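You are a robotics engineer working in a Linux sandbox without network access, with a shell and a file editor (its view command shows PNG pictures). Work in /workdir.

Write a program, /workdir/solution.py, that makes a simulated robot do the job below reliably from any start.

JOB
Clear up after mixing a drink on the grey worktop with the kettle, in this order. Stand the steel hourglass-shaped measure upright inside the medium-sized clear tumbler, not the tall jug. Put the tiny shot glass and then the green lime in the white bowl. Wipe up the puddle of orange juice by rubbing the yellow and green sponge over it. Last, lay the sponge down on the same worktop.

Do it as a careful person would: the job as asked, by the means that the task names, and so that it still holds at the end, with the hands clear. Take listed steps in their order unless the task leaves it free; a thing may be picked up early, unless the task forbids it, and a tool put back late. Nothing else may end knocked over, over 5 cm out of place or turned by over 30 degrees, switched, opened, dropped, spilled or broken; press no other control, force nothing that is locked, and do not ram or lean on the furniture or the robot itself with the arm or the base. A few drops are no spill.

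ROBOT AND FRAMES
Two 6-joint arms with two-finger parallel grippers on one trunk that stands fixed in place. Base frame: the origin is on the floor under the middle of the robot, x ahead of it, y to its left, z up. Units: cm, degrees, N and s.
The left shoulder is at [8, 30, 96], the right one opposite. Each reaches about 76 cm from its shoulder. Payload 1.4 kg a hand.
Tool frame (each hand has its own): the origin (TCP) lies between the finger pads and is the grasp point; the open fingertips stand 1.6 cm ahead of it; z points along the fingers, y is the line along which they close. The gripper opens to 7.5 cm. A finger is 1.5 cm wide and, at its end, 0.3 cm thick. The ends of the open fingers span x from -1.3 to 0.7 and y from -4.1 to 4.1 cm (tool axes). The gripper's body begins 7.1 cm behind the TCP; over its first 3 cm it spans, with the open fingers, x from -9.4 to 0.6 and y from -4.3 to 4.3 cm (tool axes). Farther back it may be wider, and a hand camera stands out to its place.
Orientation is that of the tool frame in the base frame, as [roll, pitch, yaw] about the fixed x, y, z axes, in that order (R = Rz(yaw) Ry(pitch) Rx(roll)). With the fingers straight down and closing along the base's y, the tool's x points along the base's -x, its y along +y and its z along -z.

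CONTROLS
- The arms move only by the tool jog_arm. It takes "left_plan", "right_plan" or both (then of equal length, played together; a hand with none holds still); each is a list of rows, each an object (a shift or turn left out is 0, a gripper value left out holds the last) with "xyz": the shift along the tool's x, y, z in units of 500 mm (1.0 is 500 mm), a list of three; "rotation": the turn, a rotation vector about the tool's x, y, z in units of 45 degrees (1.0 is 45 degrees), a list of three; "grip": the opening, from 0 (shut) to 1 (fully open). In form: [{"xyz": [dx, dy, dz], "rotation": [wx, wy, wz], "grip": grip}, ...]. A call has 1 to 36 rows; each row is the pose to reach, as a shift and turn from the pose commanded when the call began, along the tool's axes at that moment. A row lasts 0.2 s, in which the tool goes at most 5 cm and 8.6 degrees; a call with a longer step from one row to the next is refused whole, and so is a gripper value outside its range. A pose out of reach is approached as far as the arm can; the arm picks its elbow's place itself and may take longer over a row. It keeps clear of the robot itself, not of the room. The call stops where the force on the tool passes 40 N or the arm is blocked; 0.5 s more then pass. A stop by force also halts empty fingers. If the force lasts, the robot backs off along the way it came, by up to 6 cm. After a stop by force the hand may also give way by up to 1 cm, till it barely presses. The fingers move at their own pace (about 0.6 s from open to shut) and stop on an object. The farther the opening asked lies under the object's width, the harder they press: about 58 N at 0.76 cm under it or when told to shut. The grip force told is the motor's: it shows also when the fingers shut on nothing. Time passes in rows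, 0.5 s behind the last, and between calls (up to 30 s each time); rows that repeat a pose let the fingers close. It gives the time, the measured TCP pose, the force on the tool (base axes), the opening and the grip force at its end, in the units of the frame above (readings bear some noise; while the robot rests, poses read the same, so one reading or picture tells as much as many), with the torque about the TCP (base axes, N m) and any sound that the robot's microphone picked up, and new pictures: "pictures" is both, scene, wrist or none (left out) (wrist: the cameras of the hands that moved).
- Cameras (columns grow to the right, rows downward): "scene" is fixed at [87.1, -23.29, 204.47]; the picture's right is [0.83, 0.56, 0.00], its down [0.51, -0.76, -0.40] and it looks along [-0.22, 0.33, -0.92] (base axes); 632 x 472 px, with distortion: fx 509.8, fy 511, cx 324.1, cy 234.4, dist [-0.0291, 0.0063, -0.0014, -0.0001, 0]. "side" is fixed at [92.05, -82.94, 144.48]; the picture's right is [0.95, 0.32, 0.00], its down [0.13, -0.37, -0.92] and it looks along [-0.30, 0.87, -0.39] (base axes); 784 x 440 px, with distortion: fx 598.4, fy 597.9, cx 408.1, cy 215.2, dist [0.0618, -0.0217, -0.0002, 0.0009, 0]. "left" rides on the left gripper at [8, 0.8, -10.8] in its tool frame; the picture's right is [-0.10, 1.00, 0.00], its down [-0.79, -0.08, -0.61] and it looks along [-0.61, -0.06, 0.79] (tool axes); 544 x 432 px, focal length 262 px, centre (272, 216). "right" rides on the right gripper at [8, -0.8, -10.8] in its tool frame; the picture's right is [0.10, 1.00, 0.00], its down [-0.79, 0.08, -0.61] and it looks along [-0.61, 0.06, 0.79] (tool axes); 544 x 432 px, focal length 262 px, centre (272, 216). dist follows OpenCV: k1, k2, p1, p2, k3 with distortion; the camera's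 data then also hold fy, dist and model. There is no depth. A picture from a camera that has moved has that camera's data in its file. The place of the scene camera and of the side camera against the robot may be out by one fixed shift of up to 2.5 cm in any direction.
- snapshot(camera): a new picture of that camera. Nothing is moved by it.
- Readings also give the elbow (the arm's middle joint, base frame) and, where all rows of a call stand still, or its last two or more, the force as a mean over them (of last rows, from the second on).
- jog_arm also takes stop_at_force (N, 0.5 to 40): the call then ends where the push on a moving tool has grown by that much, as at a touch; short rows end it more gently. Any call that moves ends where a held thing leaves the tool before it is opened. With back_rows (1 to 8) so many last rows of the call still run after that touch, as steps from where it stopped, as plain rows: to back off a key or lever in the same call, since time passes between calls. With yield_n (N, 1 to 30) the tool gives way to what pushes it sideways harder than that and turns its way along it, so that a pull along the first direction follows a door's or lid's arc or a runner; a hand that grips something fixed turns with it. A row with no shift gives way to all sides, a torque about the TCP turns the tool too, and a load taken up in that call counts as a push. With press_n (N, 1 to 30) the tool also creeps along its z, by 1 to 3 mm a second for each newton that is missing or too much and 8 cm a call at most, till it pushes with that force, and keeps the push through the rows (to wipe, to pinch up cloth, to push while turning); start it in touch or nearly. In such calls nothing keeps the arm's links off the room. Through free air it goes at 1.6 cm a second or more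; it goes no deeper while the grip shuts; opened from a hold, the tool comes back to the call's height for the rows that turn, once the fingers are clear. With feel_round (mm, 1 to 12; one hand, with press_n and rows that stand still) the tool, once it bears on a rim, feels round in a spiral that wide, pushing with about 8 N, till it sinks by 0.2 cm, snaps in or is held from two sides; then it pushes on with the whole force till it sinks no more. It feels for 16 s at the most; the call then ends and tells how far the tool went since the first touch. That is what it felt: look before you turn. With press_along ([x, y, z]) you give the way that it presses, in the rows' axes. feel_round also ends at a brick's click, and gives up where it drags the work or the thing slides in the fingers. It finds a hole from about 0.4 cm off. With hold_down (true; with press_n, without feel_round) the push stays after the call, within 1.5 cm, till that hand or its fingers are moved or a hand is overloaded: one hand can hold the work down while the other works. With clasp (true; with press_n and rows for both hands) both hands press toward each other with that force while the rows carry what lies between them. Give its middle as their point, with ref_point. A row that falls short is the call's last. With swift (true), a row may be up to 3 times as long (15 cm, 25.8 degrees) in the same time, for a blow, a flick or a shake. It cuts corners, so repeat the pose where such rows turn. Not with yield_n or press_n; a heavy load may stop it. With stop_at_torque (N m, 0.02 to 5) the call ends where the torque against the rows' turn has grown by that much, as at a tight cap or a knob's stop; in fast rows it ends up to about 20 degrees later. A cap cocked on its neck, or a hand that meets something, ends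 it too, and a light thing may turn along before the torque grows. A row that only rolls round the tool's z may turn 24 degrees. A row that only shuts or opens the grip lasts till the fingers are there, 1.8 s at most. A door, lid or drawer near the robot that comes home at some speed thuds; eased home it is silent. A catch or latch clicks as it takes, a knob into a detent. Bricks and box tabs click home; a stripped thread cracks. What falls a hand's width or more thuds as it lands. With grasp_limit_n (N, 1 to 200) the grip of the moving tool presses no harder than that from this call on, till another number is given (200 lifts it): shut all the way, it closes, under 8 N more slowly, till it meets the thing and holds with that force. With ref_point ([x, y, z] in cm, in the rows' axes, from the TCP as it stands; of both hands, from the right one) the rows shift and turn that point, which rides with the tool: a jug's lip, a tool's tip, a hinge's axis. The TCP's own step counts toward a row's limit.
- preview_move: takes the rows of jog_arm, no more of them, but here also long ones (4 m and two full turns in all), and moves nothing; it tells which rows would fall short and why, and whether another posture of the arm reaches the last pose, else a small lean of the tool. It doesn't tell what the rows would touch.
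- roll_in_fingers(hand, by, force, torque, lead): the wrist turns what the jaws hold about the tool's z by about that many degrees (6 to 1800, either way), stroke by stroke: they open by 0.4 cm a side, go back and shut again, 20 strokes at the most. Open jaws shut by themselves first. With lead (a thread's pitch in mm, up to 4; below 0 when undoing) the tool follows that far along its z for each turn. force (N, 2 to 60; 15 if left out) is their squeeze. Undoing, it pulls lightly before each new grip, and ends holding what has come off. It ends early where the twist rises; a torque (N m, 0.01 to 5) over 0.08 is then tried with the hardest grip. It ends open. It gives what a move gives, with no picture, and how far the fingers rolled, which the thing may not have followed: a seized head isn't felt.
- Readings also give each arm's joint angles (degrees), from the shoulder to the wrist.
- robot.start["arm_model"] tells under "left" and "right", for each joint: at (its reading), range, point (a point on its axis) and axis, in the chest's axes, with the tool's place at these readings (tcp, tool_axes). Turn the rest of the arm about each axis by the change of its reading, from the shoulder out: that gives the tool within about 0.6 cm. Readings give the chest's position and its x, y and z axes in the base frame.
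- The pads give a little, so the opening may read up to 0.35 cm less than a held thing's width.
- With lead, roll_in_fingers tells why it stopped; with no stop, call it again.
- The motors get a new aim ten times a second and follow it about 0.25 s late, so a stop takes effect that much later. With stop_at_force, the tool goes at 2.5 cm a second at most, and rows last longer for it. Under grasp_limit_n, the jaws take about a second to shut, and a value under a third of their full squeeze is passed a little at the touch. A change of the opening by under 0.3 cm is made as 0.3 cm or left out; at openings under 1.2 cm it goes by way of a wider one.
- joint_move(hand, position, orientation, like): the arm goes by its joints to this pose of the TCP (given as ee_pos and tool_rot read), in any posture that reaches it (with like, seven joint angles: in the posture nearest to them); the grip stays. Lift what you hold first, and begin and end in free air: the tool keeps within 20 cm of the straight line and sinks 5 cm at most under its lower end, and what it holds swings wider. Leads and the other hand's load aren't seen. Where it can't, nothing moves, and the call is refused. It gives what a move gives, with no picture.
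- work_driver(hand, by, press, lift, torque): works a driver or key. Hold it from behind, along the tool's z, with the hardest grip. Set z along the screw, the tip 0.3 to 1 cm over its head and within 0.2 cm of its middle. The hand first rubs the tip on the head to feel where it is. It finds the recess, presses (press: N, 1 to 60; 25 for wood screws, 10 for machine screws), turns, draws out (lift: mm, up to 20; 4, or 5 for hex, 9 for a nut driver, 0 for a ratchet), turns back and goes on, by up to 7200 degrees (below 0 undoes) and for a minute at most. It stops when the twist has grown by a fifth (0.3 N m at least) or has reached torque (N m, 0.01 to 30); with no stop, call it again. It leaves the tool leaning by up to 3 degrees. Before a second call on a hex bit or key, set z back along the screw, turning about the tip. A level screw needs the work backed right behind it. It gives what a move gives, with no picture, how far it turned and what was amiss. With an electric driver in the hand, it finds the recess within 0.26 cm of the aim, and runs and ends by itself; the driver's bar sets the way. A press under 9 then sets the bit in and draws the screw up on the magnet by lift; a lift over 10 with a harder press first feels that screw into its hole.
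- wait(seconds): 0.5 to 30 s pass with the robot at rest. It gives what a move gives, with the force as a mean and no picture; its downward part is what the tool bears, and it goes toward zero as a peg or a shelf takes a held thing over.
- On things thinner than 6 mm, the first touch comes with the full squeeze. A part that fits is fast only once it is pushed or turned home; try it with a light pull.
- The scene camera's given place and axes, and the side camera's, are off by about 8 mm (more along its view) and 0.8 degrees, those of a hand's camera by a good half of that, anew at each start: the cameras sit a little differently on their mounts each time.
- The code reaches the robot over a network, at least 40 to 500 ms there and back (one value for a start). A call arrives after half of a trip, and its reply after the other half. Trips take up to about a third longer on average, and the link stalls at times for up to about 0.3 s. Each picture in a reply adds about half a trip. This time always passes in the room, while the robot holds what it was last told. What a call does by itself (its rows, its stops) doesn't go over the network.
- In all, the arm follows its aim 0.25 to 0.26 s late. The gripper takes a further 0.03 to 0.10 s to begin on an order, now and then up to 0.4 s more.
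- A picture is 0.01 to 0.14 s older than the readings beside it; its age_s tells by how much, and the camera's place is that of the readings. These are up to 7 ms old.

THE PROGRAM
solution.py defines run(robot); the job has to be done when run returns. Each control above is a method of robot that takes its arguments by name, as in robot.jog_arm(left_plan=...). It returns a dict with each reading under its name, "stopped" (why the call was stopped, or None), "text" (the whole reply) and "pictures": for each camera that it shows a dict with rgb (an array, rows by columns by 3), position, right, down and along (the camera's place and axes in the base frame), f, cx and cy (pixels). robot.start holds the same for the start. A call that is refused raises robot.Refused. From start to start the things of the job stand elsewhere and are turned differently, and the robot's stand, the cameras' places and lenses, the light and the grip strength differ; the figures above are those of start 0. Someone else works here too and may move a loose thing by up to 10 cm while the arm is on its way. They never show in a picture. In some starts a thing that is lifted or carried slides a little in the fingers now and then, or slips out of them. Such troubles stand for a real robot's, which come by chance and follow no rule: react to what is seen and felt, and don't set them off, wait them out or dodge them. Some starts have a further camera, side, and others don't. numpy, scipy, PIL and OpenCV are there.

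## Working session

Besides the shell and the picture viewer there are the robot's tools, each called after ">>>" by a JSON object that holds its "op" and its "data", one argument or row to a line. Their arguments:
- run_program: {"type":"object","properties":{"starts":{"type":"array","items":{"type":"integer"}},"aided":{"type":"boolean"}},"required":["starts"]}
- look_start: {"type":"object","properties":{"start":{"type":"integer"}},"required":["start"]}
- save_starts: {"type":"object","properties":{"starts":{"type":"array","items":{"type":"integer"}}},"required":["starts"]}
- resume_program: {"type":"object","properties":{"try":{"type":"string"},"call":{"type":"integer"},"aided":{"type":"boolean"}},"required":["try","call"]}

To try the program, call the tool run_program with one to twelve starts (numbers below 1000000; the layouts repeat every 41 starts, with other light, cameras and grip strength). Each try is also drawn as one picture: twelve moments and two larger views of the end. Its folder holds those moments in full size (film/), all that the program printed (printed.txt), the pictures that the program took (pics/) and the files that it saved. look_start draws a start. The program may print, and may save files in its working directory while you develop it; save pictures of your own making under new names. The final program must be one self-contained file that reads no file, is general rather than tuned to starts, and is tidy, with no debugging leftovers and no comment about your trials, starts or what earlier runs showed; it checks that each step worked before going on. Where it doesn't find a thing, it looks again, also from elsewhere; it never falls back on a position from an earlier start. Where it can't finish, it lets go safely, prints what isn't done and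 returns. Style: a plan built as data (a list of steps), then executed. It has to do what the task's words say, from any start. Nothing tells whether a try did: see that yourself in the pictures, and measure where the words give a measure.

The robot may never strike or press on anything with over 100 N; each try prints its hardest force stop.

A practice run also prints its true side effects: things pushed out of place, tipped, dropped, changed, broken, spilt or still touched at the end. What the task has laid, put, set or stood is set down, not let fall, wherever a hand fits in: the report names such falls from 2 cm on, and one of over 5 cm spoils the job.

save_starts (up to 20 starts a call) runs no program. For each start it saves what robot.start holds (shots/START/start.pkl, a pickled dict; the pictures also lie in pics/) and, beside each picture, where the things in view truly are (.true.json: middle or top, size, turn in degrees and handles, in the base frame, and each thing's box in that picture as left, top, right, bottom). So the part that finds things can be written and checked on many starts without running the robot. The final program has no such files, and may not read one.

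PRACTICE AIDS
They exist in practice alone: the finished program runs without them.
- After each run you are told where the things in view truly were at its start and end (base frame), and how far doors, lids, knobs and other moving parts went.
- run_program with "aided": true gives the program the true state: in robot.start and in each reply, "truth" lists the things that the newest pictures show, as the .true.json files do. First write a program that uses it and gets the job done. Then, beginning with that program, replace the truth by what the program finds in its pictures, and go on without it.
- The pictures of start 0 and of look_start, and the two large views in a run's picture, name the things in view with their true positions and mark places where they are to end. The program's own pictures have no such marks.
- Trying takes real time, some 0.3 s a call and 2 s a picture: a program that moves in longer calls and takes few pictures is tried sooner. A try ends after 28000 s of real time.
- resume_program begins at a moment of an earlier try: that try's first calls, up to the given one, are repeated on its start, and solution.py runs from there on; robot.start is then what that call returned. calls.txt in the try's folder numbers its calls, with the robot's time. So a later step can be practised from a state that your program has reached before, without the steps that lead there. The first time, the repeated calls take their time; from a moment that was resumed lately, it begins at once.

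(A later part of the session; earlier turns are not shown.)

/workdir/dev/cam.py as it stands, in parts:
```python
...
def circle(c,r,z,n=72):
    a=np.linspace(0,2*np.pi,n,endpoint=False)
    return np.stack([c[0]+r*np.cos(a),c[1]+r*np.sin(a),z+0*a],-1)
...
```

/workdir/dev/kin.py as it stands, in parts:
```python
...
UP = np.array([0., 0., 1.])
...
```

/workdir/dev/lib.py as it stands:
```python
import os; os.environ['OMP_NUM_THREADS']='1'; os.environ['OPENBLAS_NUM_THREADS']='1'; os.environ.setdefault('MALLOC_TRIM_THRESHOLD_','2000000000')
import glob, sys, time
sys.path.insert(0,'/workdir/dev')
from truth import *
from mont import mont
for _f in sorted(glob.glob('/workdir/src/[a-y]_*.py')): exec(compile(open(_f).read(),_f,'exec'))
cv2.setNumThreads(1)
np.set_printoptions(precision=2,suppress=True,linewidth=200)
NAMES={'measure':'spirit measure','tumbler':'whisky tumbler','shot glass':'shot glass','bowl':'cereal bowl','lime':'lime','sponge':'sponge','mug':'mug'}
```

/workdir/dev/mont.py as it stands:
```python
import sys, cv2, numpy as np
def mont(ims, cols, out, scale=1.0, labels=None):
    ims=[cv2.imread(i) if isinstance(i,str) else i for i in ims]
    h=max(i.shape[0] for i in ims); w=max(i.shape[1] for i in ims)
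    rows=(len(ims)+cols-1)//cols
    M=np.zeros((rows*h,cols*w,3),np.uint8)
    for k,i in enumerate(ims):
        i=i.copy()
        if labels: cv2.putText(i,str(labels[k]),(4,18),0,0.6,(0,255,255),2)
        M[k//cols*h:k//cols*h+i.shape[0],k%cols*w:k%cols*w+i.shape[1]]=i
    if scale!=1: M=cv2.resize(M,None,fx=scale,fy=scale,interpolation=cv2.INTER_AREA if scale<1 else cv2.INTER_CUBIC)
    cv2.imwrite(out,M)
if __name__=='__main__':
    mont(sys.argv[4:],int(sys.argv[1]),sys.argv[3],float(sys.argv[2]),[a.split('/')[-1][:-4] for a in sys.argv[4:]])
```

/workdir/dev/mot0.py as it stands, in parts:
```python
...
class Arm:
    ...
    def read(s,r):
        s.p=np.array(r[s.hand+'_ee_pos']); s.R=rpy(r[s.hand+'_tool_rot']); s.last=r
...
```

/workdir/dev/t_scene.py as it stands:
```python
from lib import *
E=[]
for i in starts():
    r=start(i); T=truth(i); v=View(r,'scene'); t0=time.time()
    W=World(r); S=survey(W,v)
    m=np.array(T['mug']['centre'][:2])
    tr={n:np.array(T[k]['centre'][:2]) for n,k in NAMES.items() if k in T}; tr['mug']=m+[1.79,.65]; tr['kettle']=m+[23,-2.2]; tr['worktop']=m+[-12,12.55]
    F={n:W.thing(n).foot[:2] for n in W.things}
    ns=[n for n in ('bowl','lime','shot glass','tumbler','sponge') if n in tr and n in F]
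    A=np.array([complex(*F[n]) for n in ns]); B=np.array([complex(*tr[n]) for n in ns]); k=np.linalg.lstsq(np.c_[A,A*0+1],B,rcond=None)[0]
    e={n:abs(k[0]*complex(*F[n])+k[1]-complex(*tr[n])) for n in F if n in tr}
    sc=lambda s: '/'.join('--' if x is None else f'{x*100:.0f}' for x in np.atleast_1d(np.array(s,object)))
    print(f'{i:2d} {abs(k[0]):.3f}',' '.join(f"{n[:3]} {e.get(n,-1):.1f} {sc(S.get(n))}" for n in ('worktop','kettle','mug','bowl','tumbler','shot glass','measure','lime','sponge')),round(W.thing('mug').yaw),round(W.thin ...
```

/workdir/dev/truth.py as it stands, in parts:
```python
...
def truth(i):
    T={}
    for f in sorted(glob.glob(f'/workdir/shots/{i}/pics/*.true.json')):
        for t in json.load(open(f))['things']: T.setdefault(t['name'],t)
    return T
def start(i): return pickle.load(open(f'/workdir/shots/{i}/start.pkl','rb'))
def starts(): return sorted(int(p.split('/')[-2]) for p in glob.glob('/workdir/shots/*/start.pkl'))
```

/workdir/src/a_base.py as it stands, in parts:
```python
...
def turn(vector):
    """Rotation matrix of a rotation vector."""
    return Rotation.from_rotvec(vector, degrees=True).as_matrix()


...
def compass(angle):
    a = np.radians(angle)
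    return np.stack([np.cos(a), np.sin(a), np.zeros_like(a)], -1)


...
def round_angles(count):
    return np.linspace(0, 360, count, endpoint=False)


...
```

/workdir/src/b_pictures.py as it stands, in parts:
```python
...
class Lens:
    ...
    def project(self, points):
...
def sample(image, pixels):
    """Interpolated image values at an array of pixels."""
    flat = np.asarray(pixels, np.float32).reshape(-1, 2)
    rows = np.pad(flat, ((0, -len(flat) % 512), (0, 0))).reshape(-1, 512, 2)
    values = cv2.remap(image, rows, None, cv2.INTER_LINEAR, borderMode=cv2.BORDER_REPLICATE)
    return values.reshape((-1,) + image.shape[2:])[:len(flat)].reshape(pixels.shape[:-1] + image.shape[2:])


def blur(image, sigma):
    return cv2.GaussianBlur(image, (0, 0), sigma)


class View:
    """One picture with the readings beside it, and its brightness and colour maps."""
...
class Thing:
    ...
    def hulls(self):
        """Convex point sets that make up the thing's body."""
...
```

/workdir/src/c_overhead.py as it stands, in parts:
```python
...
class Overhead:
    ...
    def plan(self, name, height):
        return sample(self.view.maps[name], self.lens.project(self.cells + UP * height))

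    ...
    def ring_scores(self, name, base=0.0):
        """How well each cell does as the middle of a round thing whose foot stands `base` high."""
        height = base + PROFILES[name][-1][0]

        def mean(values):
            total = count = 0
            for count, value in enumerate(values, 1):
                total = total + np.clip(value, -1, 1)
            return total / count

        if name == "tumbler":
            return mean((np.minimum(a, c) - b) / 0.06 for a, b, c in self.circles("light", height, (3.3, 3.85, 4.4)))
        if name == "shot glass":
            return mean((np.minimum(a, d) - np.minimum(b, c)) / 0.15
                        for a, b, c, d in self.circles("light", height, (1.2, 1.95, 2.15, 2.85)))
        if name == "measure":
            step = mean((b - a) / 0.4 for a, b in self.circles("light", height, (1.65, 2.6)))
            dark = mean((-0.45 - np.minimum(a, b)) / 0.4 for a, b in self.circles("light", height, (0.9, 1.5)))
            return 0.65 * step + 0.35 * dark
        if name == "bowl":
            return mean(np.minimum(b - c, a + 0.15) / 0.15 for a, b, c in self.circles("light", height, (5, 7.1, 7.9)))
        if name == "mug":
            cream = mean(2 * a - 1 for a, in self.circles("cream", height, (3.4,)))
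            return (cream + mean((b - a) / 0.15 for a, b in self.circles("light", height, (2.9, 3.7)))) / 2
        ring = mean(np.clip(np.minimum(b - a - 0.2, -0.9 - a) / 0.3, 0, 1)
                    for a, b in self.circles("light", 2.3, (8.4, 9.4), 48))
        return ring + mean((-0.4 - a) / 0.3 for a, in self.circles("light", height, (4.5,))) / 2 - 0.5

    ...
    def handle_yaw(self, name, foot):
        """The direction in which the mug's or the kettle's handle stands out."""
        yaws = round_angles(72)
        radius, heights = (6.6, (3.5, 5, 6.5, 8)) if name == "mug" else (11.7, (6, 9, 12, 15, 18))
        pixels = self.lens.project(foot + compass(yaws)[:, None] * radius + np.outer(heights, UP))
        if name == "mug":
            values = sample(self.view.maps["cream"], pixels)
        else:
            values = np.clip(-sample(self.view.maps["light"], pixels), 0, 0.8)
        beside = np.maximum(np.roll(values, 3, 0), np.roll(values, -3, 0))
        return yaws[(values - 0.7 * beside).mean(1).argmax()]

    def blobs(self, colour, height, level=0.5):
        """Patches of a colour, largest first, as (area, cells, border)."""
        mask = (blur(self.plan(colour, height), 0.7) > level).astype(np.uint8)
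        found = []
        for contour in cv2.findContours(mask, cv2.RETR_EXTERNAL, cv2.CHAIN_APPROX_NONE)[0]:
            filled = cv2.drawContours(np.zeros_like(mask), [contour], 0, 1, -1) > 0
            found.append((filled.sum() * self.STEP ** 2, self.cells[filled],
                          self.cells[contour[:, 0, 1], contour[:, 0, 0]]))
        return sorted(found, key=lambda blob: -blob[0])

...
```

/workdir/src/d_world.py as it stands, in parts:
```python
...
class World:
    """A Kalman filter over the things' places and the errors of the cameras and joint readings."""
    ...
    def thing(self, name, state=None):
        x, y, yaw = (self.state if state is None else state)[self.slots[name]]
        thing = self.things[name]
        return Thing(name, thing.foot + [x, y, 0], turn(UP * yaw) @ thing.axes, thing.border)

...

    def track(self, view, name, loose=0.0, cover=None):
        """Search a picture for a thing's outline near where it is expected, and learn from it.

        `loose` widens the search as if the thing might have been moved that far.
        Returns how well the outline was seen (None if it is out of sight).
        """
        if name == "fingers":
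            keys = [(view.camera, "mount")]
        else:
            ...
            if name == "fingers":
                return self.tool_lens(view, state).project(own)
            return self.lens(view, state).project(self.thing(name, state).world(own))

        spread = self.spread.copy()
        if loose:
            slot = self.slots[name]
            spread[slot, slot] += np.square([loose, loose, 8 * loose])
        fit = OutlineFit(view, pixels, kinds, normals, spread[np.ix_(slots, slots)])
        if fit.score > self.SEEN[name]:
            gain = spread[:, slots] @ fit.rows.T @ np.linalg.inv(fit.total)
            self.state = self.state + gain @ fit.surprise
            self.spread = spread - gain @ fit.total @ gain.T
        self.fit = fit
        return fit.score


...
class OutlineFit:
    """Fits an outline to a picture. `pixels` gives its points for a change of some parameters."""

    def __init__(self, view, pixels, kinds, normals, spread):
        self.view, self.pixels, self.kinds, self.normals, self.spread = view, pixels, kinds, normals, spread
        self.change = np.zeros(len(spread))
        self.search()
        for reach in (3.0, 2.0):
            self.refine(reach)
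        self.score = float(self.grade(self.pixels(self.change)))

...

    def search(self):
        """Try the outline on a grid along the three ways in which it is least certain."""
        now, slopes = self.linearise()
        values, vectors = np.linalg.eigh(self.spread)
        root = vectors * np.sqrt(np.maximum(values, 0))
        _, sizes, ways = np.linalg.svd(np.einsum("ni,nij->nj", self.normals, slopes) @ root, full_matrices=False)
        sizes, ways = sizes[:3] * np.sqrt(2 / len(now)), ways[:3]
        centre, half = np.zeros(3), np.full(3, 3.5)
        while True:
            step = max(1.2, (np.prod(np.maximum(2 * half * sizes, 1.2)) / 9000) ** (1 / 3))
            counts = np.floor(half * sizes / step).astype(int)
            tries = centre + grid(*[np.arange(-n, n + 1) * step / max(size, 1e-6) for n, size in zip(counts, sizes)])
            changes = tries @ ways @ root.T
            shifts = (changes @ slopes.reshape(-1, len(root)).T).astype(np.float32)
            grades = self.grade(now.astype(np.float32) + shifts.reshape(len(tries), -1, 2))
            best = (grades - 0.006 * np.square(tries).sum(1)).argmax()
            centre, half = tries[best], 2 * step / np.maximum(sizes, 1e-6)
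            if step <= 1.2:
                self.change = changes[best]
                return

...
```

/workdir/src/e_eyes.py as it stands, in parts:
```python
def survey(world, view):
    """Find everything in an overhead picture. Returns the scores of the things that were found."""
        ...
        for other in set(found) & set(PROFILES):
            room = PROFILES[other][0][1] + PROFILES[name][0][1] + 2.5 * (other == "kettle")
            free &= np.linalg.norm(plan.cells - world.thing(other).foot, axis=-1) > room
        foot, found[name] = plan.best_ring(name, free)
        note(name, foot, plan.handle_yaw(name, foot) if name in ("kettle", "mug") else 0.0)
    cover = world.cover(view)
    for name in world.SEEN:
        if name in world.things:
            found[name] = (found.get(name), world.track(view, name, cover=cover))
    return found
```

```bash
cd /workdir/dev; export MALLOC_TRIM_THRESHOLD_=2000000000 MALLOC_MMAP_THRESHOLD_=2000000000; cat truth.py; python3 - <<'E'
from lib import *
ims=[];L=[]
for i in (1,2,5,6,8,9,19,20,29,32,36,37):
    r=start(i); T=truth(i); v=View(r,'scene')
    W=World(r); S=survey(W,v)
    im=np.ascontiguousarray(r['pictures']['scene']['rgb'][...,::-1])
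    lens=W.lens(v)
    p=lens.project(W.thing('measure').foot+UP*8.8); cv2.circle(im,tuple(np.round(p).astype(int)),14,(0,0,255),1)
    p=lens.project(np.array(T['spirit measure']['centre'])+UP*4.4); cv2.circle(im,tuple(np.round(p).astype(int)),20,(0,255,0),1)
    ims.append(im);L.append(i)
mont(ims,3,'/workdir/v/m.png',0.9,L)
E
```

```text
import json,glob,pickle,os
import numpy as np
def truth(i):
    T={}
    for f in sorted(glob.glob(f'/workdir/shots/{i}/pics/*.true.json')):
        for t in json.load(open(f))['things']: T.setdefault(t['name'],t)
    return T
def start(i): return pickle.load(open(f'/workdir/shots/{i}/start.pkl','rb'))
def starts(): return sorted(int(p.split('/')[-2]) for p in glob.glob('/workdir/shots/*/start.pkl'))
```

View /workdir/v/m.png

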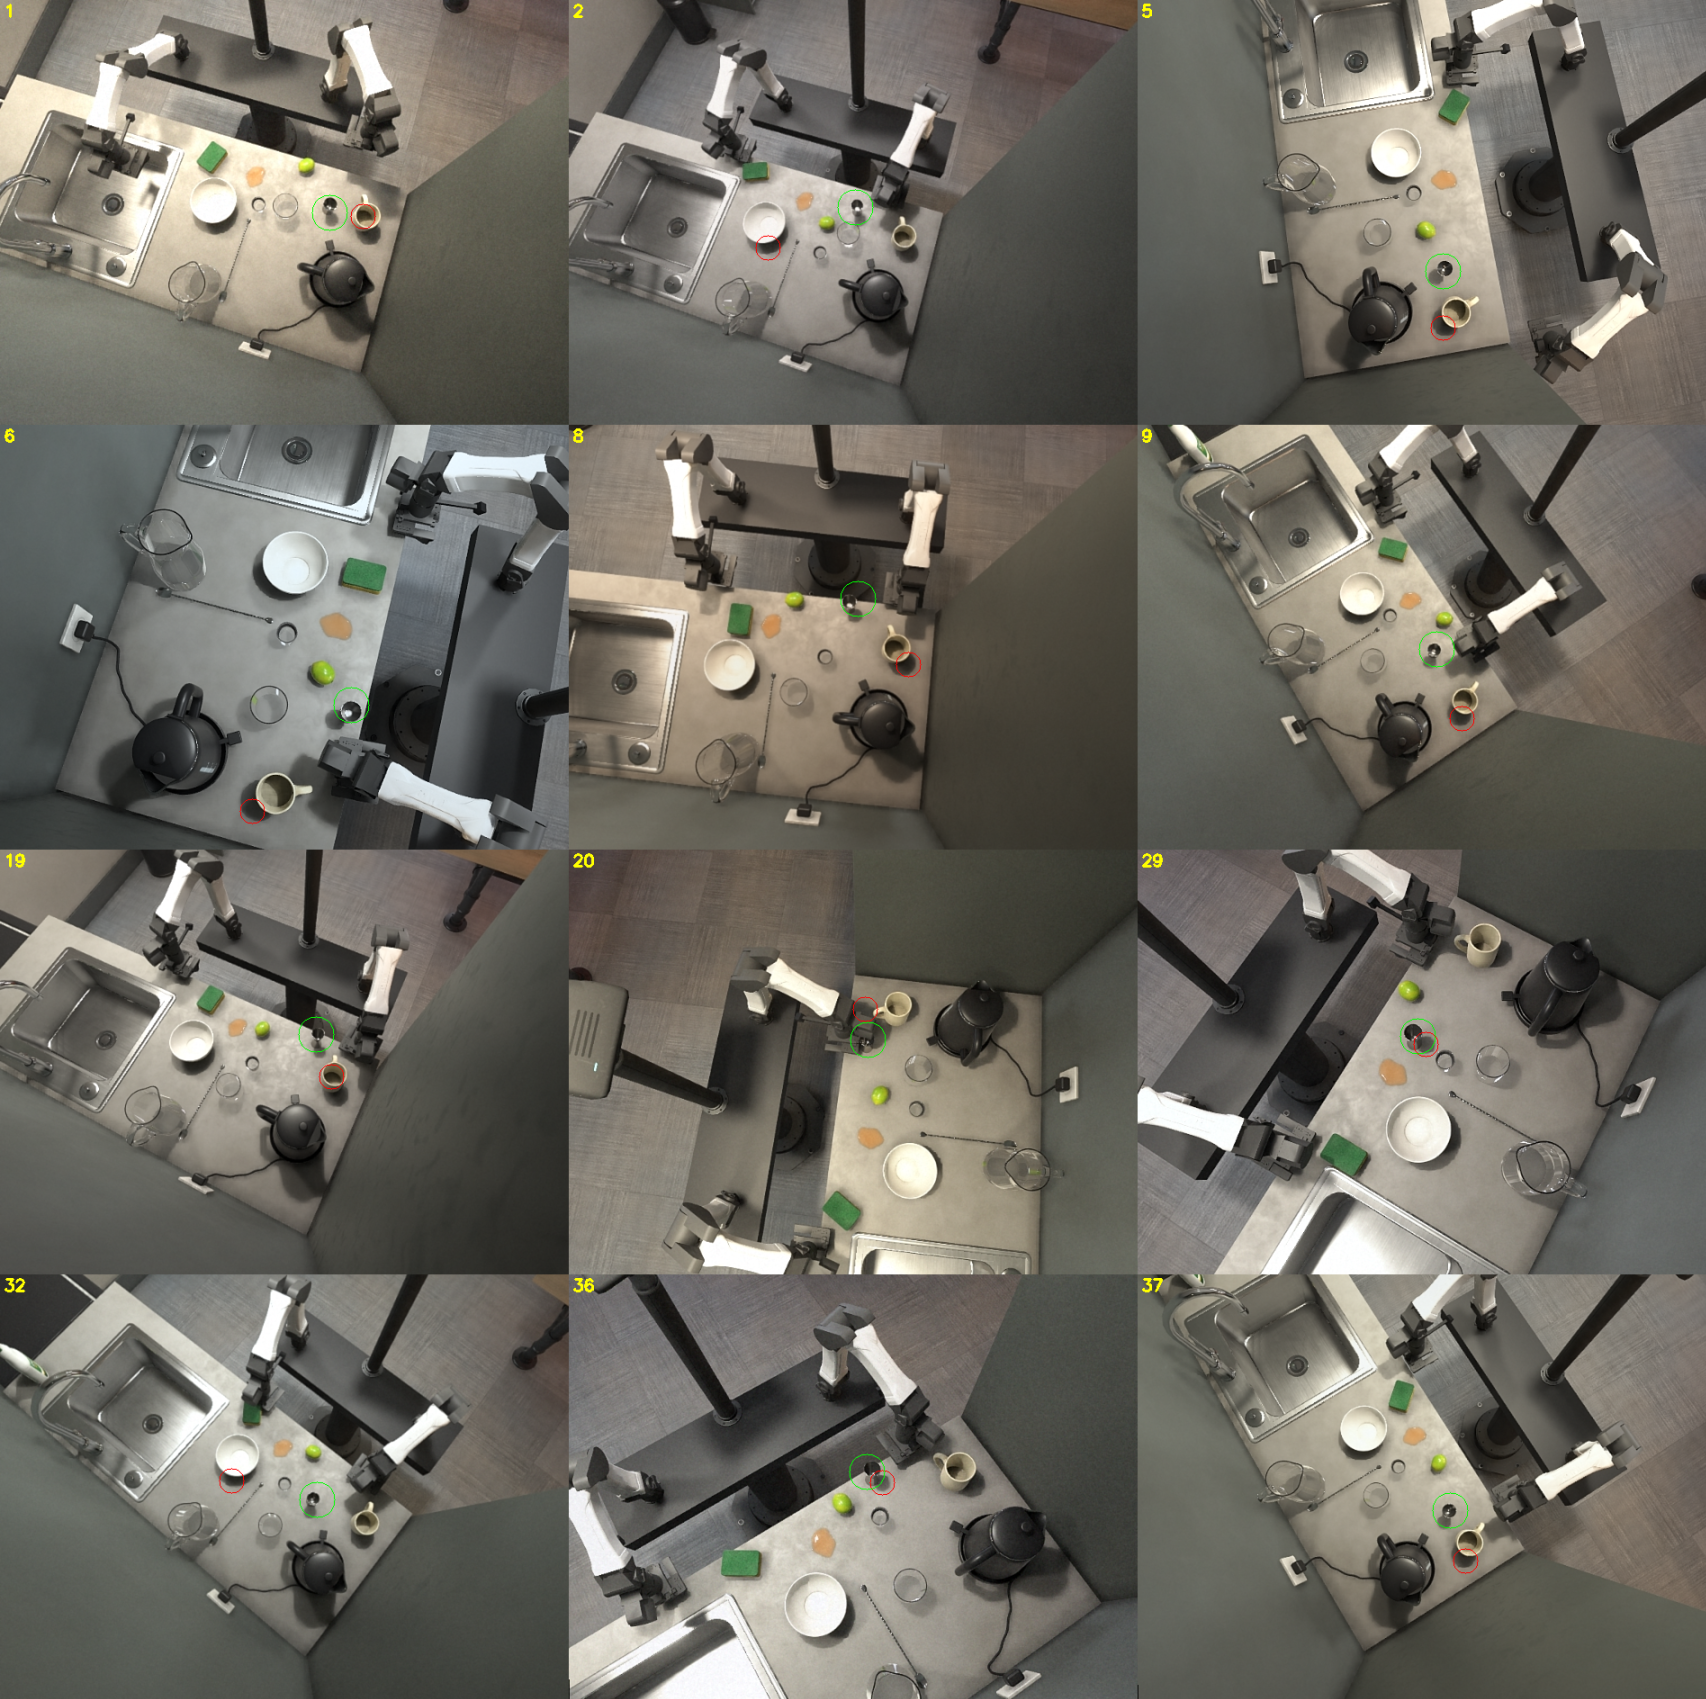

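```bash
cd /workdir/dev; export MALLOC_TRIM_THRESHOLD_=2000000000 MALLOC_MMAP_THRESHOLD_=2000000000; python3 - <<'E'
import re
p='/workdir/src/d_world.py'; s=open(p).read()
s=s.replace('''    def track(self, view, name, loose=0.0, cover=None):''','''    def track(self, view, name, loose=0.0, cover=None, spotted=False):''')
s=s.replace('''        fit = OutlineFit(view, pixels, kinds, normals, spread[np.ix_(slots, slots)])
''','''        prior = spread[np.ix_(slots, slots)]
        scope = np.diag(np.r_[np.zeros(len(slots) - 3), 0.04, 0.04, 9.0]) if spotted else prior
        fit = OutlineFit(view, pixels, kinds, normals, prior, scope)
''')
s=s.replace('''normals, spread):
        self.view''','''normals, spread, scope):
        self.view''').replace("        self.search()\n","        self.search(scope)\n").replace("def search(self):","def search(self, scope):").replace("np.linalg.eigh(self.spread)","np.linalg.eigh(scope)")
open(p,'w').write(s)
p='/workdir/src/e_eyes.py'; s=open(p).read()
s=s.replace("world.track(view, name, cover=cover)","world.track(view, name, cover=cover, spotted=name!='worktop')")
open(p,'w').write(s)
E
python3 t_scene.py
```

```text
 0 1.006 wor 1.5 --/76 ket 0.9 48 mug 0.6 83 bow 0.0 74/74 tum 0.1 71/90 sho 0.2 97/78 mea 0.2 98/83 lim 0.2 100/74 spo 0.1 100/72 -160 -85 1.6s
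 1 1.007 wor 0.9 --/78 ket 0.8 63 mug 0.4 83 bow 0.1 60/51 tum 0.2 61/84 sho 0.3 90/75 mea 16.2 84/71 lim 0.3 100/74 spo 0.2 100/73 -155 -145 1.5s
 2 1.000 wor 1.5 --/77 ket 0.7 67 mug 0.4 88 bow 0.2 72/38 tum 0.1 60/71 sho 0.2 87/72 mea 33.9 84/71 lim 0.1 100/75 spo 0.1 100/73 -155 -95 1.8s
 3 1.005 wor 1.1 --/82 ket 0.9 56 mug 0.1 70 bow 0.2 89/81 tum 0.1 68/91 sho 0.2 92/78 mea 0.0 86/84 lim 0.1 100/77 spo 0.1 100/41 -160 -155 1.8s
 4 1.008 wor 1.3 --/84 ket 0.9 55 mug 0.4 78 bow 0.1 89/83 tum 0.1 62/92 sho 0.1 88/78 mea 0.2 73/55 lim 0.1 100/76 spo 0.1 100/73 -160 -145 1.4s
 5 1.012 wor 0.7 --/83 ket 0.6 64 mug 0.3 75 bow 0.2 90/77 tum -1.0 62/88 sho 0.2 95/78 mea 16.4 84/72 lim 0.1 100/76 spo 0.1 100/75 -155 -150 1.8s
 6 1.009 wor 1.9 --/78 ket 1.4 57 mug 0.3 80 bow 0.1 85/82 tum 0.1 52/94 sho 0.2 92/80 mea 28.9 84/59 lim 0.1 100/76 spo 0.0 100/72 -165 -155 1.7s
 7 1.011 wor 1.1 --/79 ket 0.8 48 mug 0.4 81 bow 0.0 94/85 tum 0.2 65/88 sho 0.1 94/76 mea 0.2 98/86 lim 0.1 100/75 spo 0.0 100/73 -145 -85 2.2s
 8 1.003 wor 0.6 --/80 ket 0.0 71 mug 0.8 83 bow 0.2 86/71 tum -1.0 66/86 sho 0.1 96/75 mea 25.1 89/75 lim 0.1 100/75 spo 0.2 100/74 -155 -145 2.1s
 9 1.004 wor 1.7 --/76 ket 1.1 59 mug 0.4 86 bow 0.2 77/58 tum 0.1 69/85 sho 0.3 95/74 mea 23.9 85/74 lim 0.1 100/76 spo 0.1 100/74 -155 -150 2.2s
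10 0.996 wor 1.7 --/74 ket 1.3 44 mug 0.9 77 bow 0.1 87/83 tum 0.3 50/89 sho 0.2 92/75 mea 0.1 90/87 lim 0.1 100/77 spo 0.1 100/73 -155 -80 1.5s
11 1.010 wor 1.2 --/84 ket 0.9 47 mug 0.6 79 bow 0.0 94/85 tum 0.0 64/92 sho 0.2 94/79 mea 0.2 96/77 lim 0.2 100/75 spo 0.1 100/73 -160 -145 1.7s
12 1.046 wor 1.7 --/84 ket 2.2 55 mug 1.4 79 bow 1.0 94/84 tum 0.3 59/91 sho 0.3 91/80 mea 0.5 87/79 lim 0.5 100/76 spo 1.1 100/28 35 -145 1.7s
13 1.008 wor 1.6 --/83 ket 1.3 46 mug 1.2 86 bow 0.1 83/84 tum 0.1 46/91 sho 0.1 92/77 mea 0.3 97/79 lim 0.2 100/74 spo 0.1 100/66 -160 -140 2.0s
14 1.007 wor 1.3 --/86 ket 0.5 52 mug 0.2 79 bow 0.1 88/81 tum 0.1 58/91 sho 0.0 97/83 mea 0.2 90/80 lim 0.1 100/77 spo 0.0 100/71 -155 -145 1.5s
15 1.008 wor 1.1 --/82 ket 0.9 43 mug 0.8 80 bow 0.0 93/84 tum 0.2 65/91 sho 0.2 94/74 mea 0.2 98/86 lim 0.0 100/76 spo 0.1 100/72 -160 -150 1.9s
16 1.012 wor 1.3 --/77 ket 0.7 50 mug 0.4 75 bow 0.1 98/80 tum -1.0 68/78 sho 0.2 95/77 mea 0.2 95/85 lim 0.2 100/75 spo 0.0 100/75 -150 -150 1.9s
17 1.008 wor 1.2 --/79 ket 0.4 54 mug 0.3 84 bow 0.1 91/78 tum 0.1 65/90 sho 0.2 93/78 mea 0.1 78/71 lim 0.1 100/75 spo 0.0 100/72 -160 -145 1.9s
18 1.000 wor 1.2 --/77 ket 0.8 42 mug 0.3 80 bow 0.1 52/67 tum 0.1 47/90 sho 0.1 76/51 mea 0.1 84/76 lim 0.1 100/75 spo 0.0 100/70 -165 -90 1.7s
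19 1.001 wor 0.9 --/61 ket 0.5 42 mug 0.7 90 bow 0.2 54/43 tum -1.0 61/83 sho 0.3 90/74 mea 22.4 87/73 lim 0.2 100/75 spo 0.2 100/73 -160 -95 1.8s
20 1.013 wor 1.2 --/82 ket 0.8 48 mug 0.3 73 bow 0.0 97/82 tum 0.1 71/81 sho 0.1 88/80 mea 9.5 70/65 lim 0.1 100/76 spo 0.1 100/74 -155 -145 1.4s
22 1.004 wor 1.1 --/80 ket 0.3 39 mug 0.8 83 bow 0.0 95/85 tum 0.2 55/81 sho 0.2 91/70 mea 0.1 88/80 lim 0.0 100/76 spo 0.1 100/74 -145 -150 1.7s
23 1.009 wor 1.1 --/81 ket 0.5 52 mug 0.3 77 bow 0.1 92/81 tum 0.1 64/86 sho 0.2 98/78 mea 0.1 89/71 lim 0.1 100/75 spo 0.1 100/73 -155 -150 1.5s
24 1.010 wor 1.0 --/80 ket 1.1 53 mug 0.6 84 bow 0.0 93/86 tum 0.2 58/93 sho 0.2 94/80 mea 0.0 90/75 lim 0.0 100/77 spo 0.1 100/73 -155 -155 1.5s
25 1.009 wor 0.7 --/77 ket 0.5 53 mug 0.5 79 bow 0.1 74/67 tum 0.1 59/91 sho 0.2 92/81 mea 0.1 94/78 lim 0.1 100/75 spo 0.0 100/68 -155 -70 1.5s
26 1.004 wor 1.3 --/79 ket 0.9 56 mug 0.3 82 bow 0.1 78/65 tum 0.2 62/87 sho 0.2 99/80 mea 0.1 85/79 lim 0.1 100/74 spo 0.1 100/73 -155 -145 1.4s
27 1.011 wor 1.0 --/79 ket 1.0 46 mug 0.4 76 bow 0.1 97/85 tum 0.2 66/91 sho 0.2 88/70 mea 0.1 96/87 lim 0.1 100/75 spo 0.0 100/74 -160 -85 1.4s
28 1.005 wor 1.4 --/78 ket 0.7 52 mug 0.5 78 bow 0.1 89/79 tum -1.0 62/85 sho 0.2 95/75 mea 0.1 97/86 lim 0.1 100/76 spo 0.0 100/73 -160 -90 1.4s
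29 1.005 wor 1.1 --/81 ket 0.9 47 mug 0.8 81 bow 0.1 63/79 tum 0.1 54/90 sho 0.2 89/80 mea 0.2 88/67 lim 0.1 100/76 spo 0.1 100/71 -155 -85 1.5s
30 1.004 wor 0.9 --/72 ket 0.4 50 mug 0.8 74 bow 0.1 47/44 tum -1.0 61/91 sho 0.2 93/77 mea 0.2 99/90 lim 0.2 100/74 spo 0.0 100/69 120 -70 1.8s
31 1.007 wor 1.2 --/82 ket 0.8 57 mug 0.3 76 bow 0.2 92/80 tum -1.0 64/87 sho 0.1 91/78 mea 0.1 96/86 lim 0.0 100/76 spo 0.1 100/73 -155 -155 1.7s
32 1.015 wor 1.0 --/80 ket 0.5 68 mug 0.6 87 bow 0.3 85/60 tum 0.2 66/84 sho 0.3 87/70 mea 28.3 87/74 lim 0.1 100/75 spo 0.2 100/62 -175 -145 1.8s
33 1.013 wor 1.1 --/81 ket 1.0 53 mug 0.7 81 bow 0.0 96/84 tum 0.2 61/90 sho 0.2 94/76 mea 0.1 85/81 lim 0.1 100/77 spo 0.1 100/75 165 -155 1.3s
34 1.000 wor 1.5 --/80 ket 0.7 45 mug 0.8 82 bow 0.1 71/74 tum -1.0 57/90 sho 0.1 98/82 mea 0.1 91/80 lim 0.1 100/76 spo 0.1 100/71 -155 -145 1.3s
35 1.009 wor 1.1 --/79 ket 1.2 53 mug 0.4 86 bow 0.1 87/66 tum 0.2 69/83 sho 0.2 92/73 mea 0.2 90/66 lim 0.1 100/75 spo 0.1 100/73 -170 -150 1.3s
36 1.005 wor 1.7 --/67 ket 1.4 51 mug 0.9 79 bow 0.1 63/65 tum 0.1 58/91 sho 0.1 90/79 mea 0.2 86/69 lim 0.2 100/76 spo 0.1 100/72 -155 -140 1.5s
37 1.008 wor 0.9 --/80 ket 0.6 62 mug 0.3 77 bow 0.2 90/74 tum -1.0 69/87 sho 0.2 95/76 mea 15.9 83/73 lim 0.1 100/76 spo 0.1 100/76 -155 -150 1.4s
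38 1.004 wor 1.3 --/79 ket 0.4 44 mug 0.8 81 bow 0.1 90/81 tum 0.2 61/84 sho 0.2 89/74 mea 0.1 95/87 lim 0.1 100/76 spo 0.1 100/74 -150 -150 1.4s
39 1.010 wor 4.1 --/72 ket 0.8 51 mug 0.9 90 bow 0.2 75/71 tum 0.1 65/88 sho 0.2 87/73 mea 30.3 88/67 lim 0.1 100/74 spo 0.1 100/73 -160 -140 1.5s
```

```bash
cd /workdir/dev; export MALLOC_TRIM_THRESHOLD_=2000000000 MALLOC_MMAP_THRESHOLD_=2000000000; cat > t_meas.py <<'E'
from lib import *
ims=[];L=[]
for i in starts():
    r=start(i); T=truth(i); v=View(r,'scene')
    W=World(r); S=survey(W,v)
    im=np.ascontiguousarray(r['pictures']['scene']['rgb'][...,::-1])
    lens=W.lens(v)
    tr={n:np.array(T[k]['centre'][:2]) for n,k in NAMES.items() if k in T}
    F={n:W.thing(n).foot[:2] for n in W.things}
    ns=[n for n in ('bowl','lime','shot glass','tumbler','sponge') if n in tr and n in F]
    A=np.array([complex(*F[n]) for n in ns]); B=np.array([complex(*tr[n]) for n in ns]); k=np.linalg.lstsq(np.c_[B,B*0+1],A,rcond=None)[0]
    z=k[0]*complex(*tr['measure'])+k[1]; foot=np.array([z.real,z.imag,TOP])
    p=lens.project(foot+UP*8.8)
    def crop(p):
        s=np.linalg.norm(lens.project(foot+[0,1,8.8])-lens.project(foot+UP*8.8))
        k=12/s
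        M=np.array([[k,0,80-k*p[0]],[0,k,80-k*p[1]]])
        return cv2.warpAffine(im,M,(160,160),flags=cv2.INTER_CUBIC)
    ims.append(crop(p));L.append(i)
    q=lens.project(W.thing('measure').foot+UP*8.8)
    if np.linalg.norm(p-q)>5: ims.append(crop(q)); L.append(f'{i} false')
mont(ims,10,'/workdir/v/m.png',1,L)
E
python3 t_meas.py
```

```text
(no output)
```

View /workdir/v/m.png

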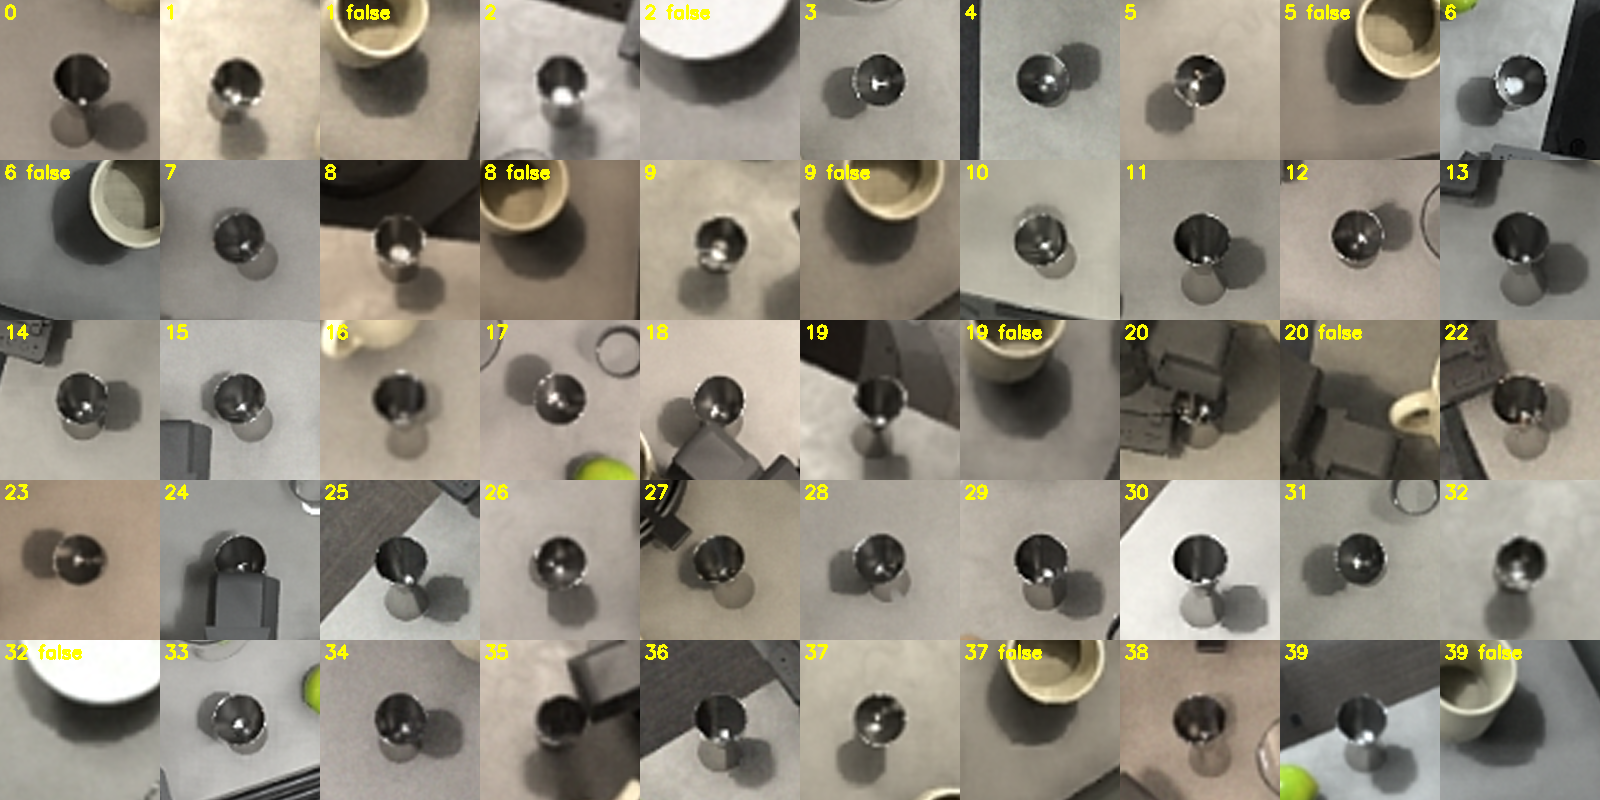

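```bash
cd /workdir/dev; export MALLOC_TRIM_THRESHOLD_=2000000000 MALLOC_MMAP_THRESHOLD_=2000000000; python3 - <<'E'
p='/workdir/src/c_overhead.py'; s=open(p).read()
s=s.replace('''            return 0.65 * step + 0.35 * dark
''','''            plan, disc = self.plan("light", height), cv2.getStructuringElement(cv2.MORPH_ELLIPSE, (13, 13))
            glint = cv2.dilate(plan - blur(plan, 2.5), disc)
            return 0.45 * step + 0.25 * dark + 0.3 * np.clip(glint / 0.25 - 1, -1, 1)
''')
s=s.replace('''(11.7, (6, 9, 12, 15, 18))''','''(11.0, (12, 14, 16, 18, 20))''')
open(p,'w').write(s)
E
python3 t_scene.py | awk '{print $1,$18,$19,$20,$21,$22,$23,$24,$25,$30,$31,$32,$33}' | column -c 200
python3 - <<'E'
from lib import *
ims=[];L=[]
for i in (0,3,5,12,30,33,29,36,20,8):
    r=start(i); T=truth(i); v=View(r,'scene')
    W=World(r); S=survey(W,v)
    im=np.ascontiguousarray(r['pictures']['scene']['rgb'][...,::-1])
    lens=W.lens(v); k=W.thing('kettle')
    p=lens.project(k.foot+[-6,0,12]); K=2.5
    im=cv2.warpAffine(im,np.array([[K,0,200-K*p[0]],[0,K,200-K*p[1]]]),(400,400),flags=cv2.INTER_CUBIC)
    k.axes=turn(UP*-90)
    for h in k.hulls()+W.thing('mug').hulls():
        cv2.polylines(im,[cv2.convexHull(np.round((lens.project(h)-p)*K+200).astype(np.int32))],True,(0,255,0),1)
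    ims.append(im);L.append(i)
mont(ims,5,'/workdir/v/m.png',1,L)
E
```

```text
bash: column: command not found
```

View /workdir/v/m.png

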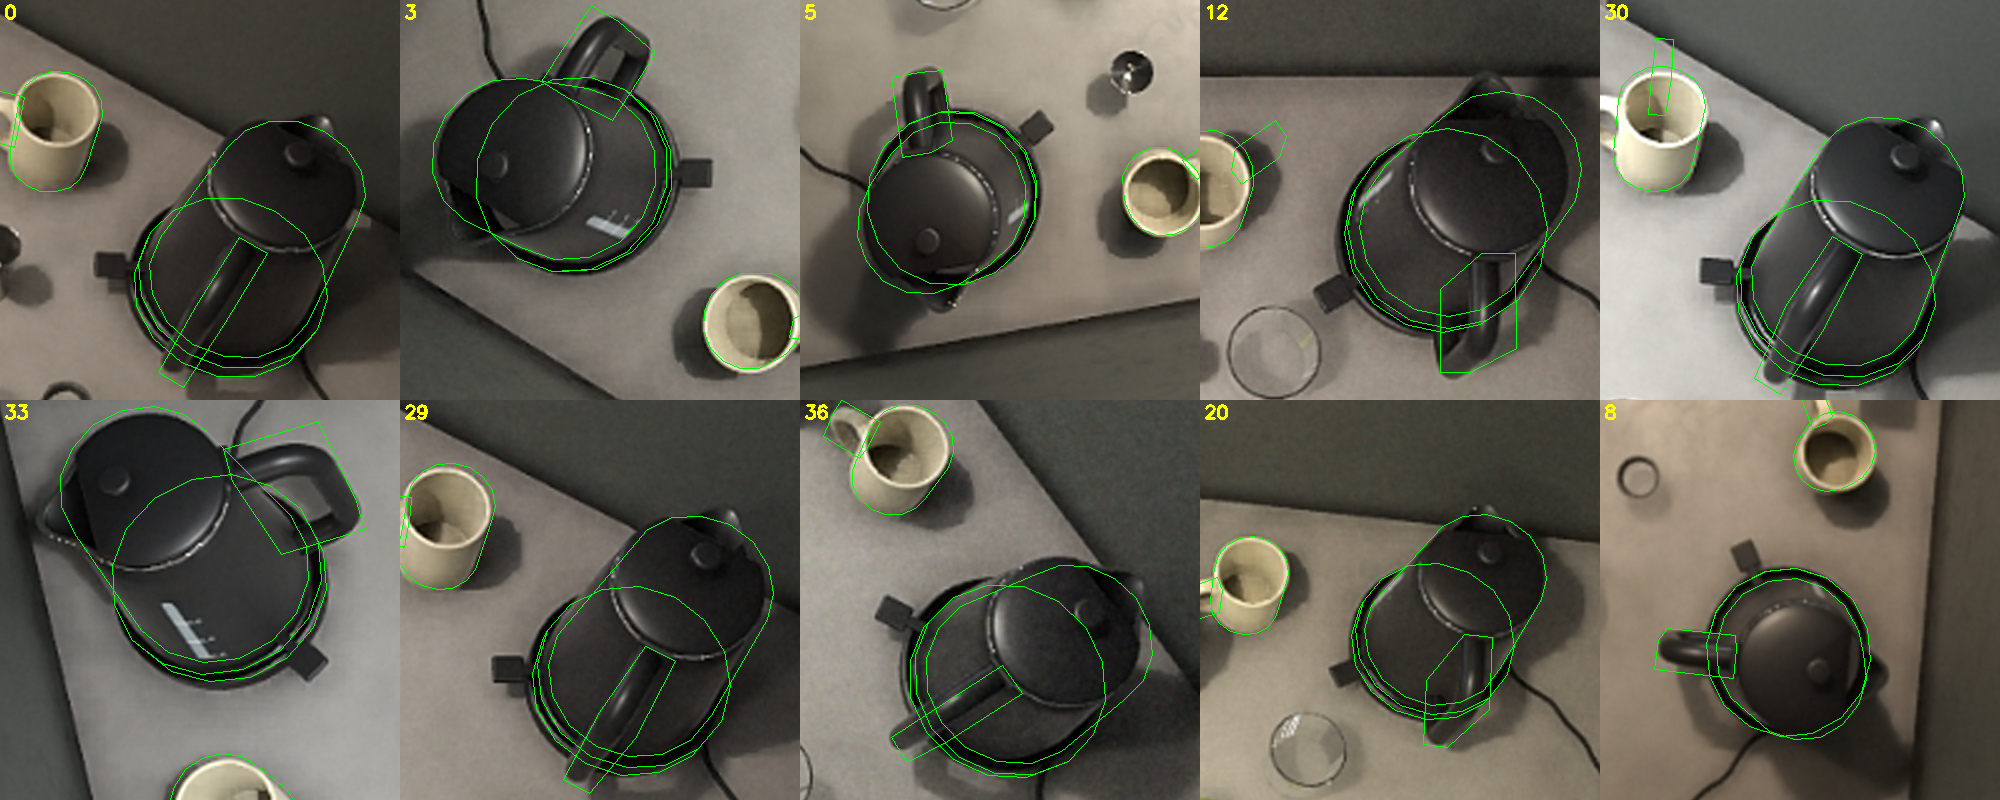

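```bash
cd /workdir/dev; export MALLOC_TRIM_THRESHOLD_=2000000000 MALLOC_MMAP_THRESHOLD_=2000000000; python3 - <<'E'
p='/workdir/src/c_overhead.py'; s=open(p).read()
a=s.index('        yaws = round_angles(72)'); b=s.index('    def blobs')
s=s[:a]+'''        yaws = round_angles(72)
        spots = {"mug": [(0, 6.6, z) for z in (3.5, 5, 6.5, 8)],
                 "kettle": [(0, 11.7, z) for z in (9, 13, 17)] + [(SWITCH, r, 4) for r in (10.5, 11, 11.5)]}[name]
        pixels = self.lens.project(np.stack([foot + compass(yaws + a) * r + UP * z for a, r, z in spots], 1))
        if name == "mug":
            values = sample(self.view.maps["cream"], pixels)
        else:
            values = np.clip(-sample(self.view.maps["light"], pixels), 0, 0.8)
        beside = np.maximum(np.roll(values, 3, 0), np.roll(values, -3, 0))
        return yaws[(values - 0.7 * beside).mean(1).argmax()]

'''+s[b:]
open(p,'w').write(s)
p='/workdir/src/a_base.py'; s=open(p).read()
s=s.replace('''LIME = ''','''SWITCH = -60.0                               # where the kettle's switch is, from its handle
LIME = ''',1)
open(p,'w').write(s)
E
python3 t_scene.py | awk '{printf "%s %s %s %s %s %s | ", $1,$21,$22,$23,$30,$31; if(NR%3==0) print ""}'
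```

```text
0 mea 0.2 88/83 -160 -85 | 1 mea 0.4 86/70 -155 -90 | 2 mea 0.1 84/62 -155 -95 | 
3 mea 0.0 90/84 -160 -95 | 4 mea 0.2 81/55 -160 -85 | 5 mea 0.0 86/79 -155 -90 | 
6 mea 36.5 80/39 -165 -95 | 7 mea 0.2 98/86 -145 -90 | 8 mea 41.2 79/68 -155 -90 | 
9 mea 30.3 79/70 -155 -90 | 10 mea 0.1 93/87 -155 -85 | 11 mea 0.2 97/77 -160 -85 | 
12 mea 0.5 91/79 35 -85 | 13 mea 0.3 96/79 -160 -85 | 14 mea 0.2 93/80 -155 -85 | 
15 mea 0.2 99/86 -160 -95 | 16 mea 0.2 78/84 -150 -85 | 17 mea 0.1 85/71 -160 -85 | 
18 mea 0.1 89/76 -165 -95 | 19 mea 0.2 84/76 -160 -95 | 20 mea 1.8 74/53 -155 -85 | 
22 mea 0.1 91/80 -145 -90 | 23 mea 0.1 93/71 -155 -95 | 24 mea 0.0 93/75 -155 -95 | 
25 mea 0.1 93/78 -155 -85 | 26 mea 0.1 90/79 -155 -90 | 27 mea 0.1 97/87 -160 -90 | 
28 mea 0.1 98/86 -160 -95 | 29 mea 0.2 91/67 -155 -85 | 30 mea 0.2 81/90 120 -85 | 
31 mea 0.1 97/86 -155 -90 | 32 mea 0.2 82/59 -175 -85 | 33 mea 0.1 89/81 165 -95 | 
34 mea 0.1 94/80 -155 -85 | 35 mea 11.6 86/68 -170 -90 | 36 mea 0.2 89/69 -155 -85 | 
37 mea 0.1 87/72 -155 -90 | 38 mea 0.1 96/87 -150 -90 | 39 mea 0.2 84/60 -160 -85 | 
```

```bash
cd /workdir/dev; export MALLOC_TRIM_THRESHOLD_=2000000000 MALLOC_MMAP_THRESHOLD_=2000000000; sed -i 's/for i in starts():/for i in (6,8,9,35,20):/' t_meas.py; python3 t_meas.py
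```

```text
(no output)
```

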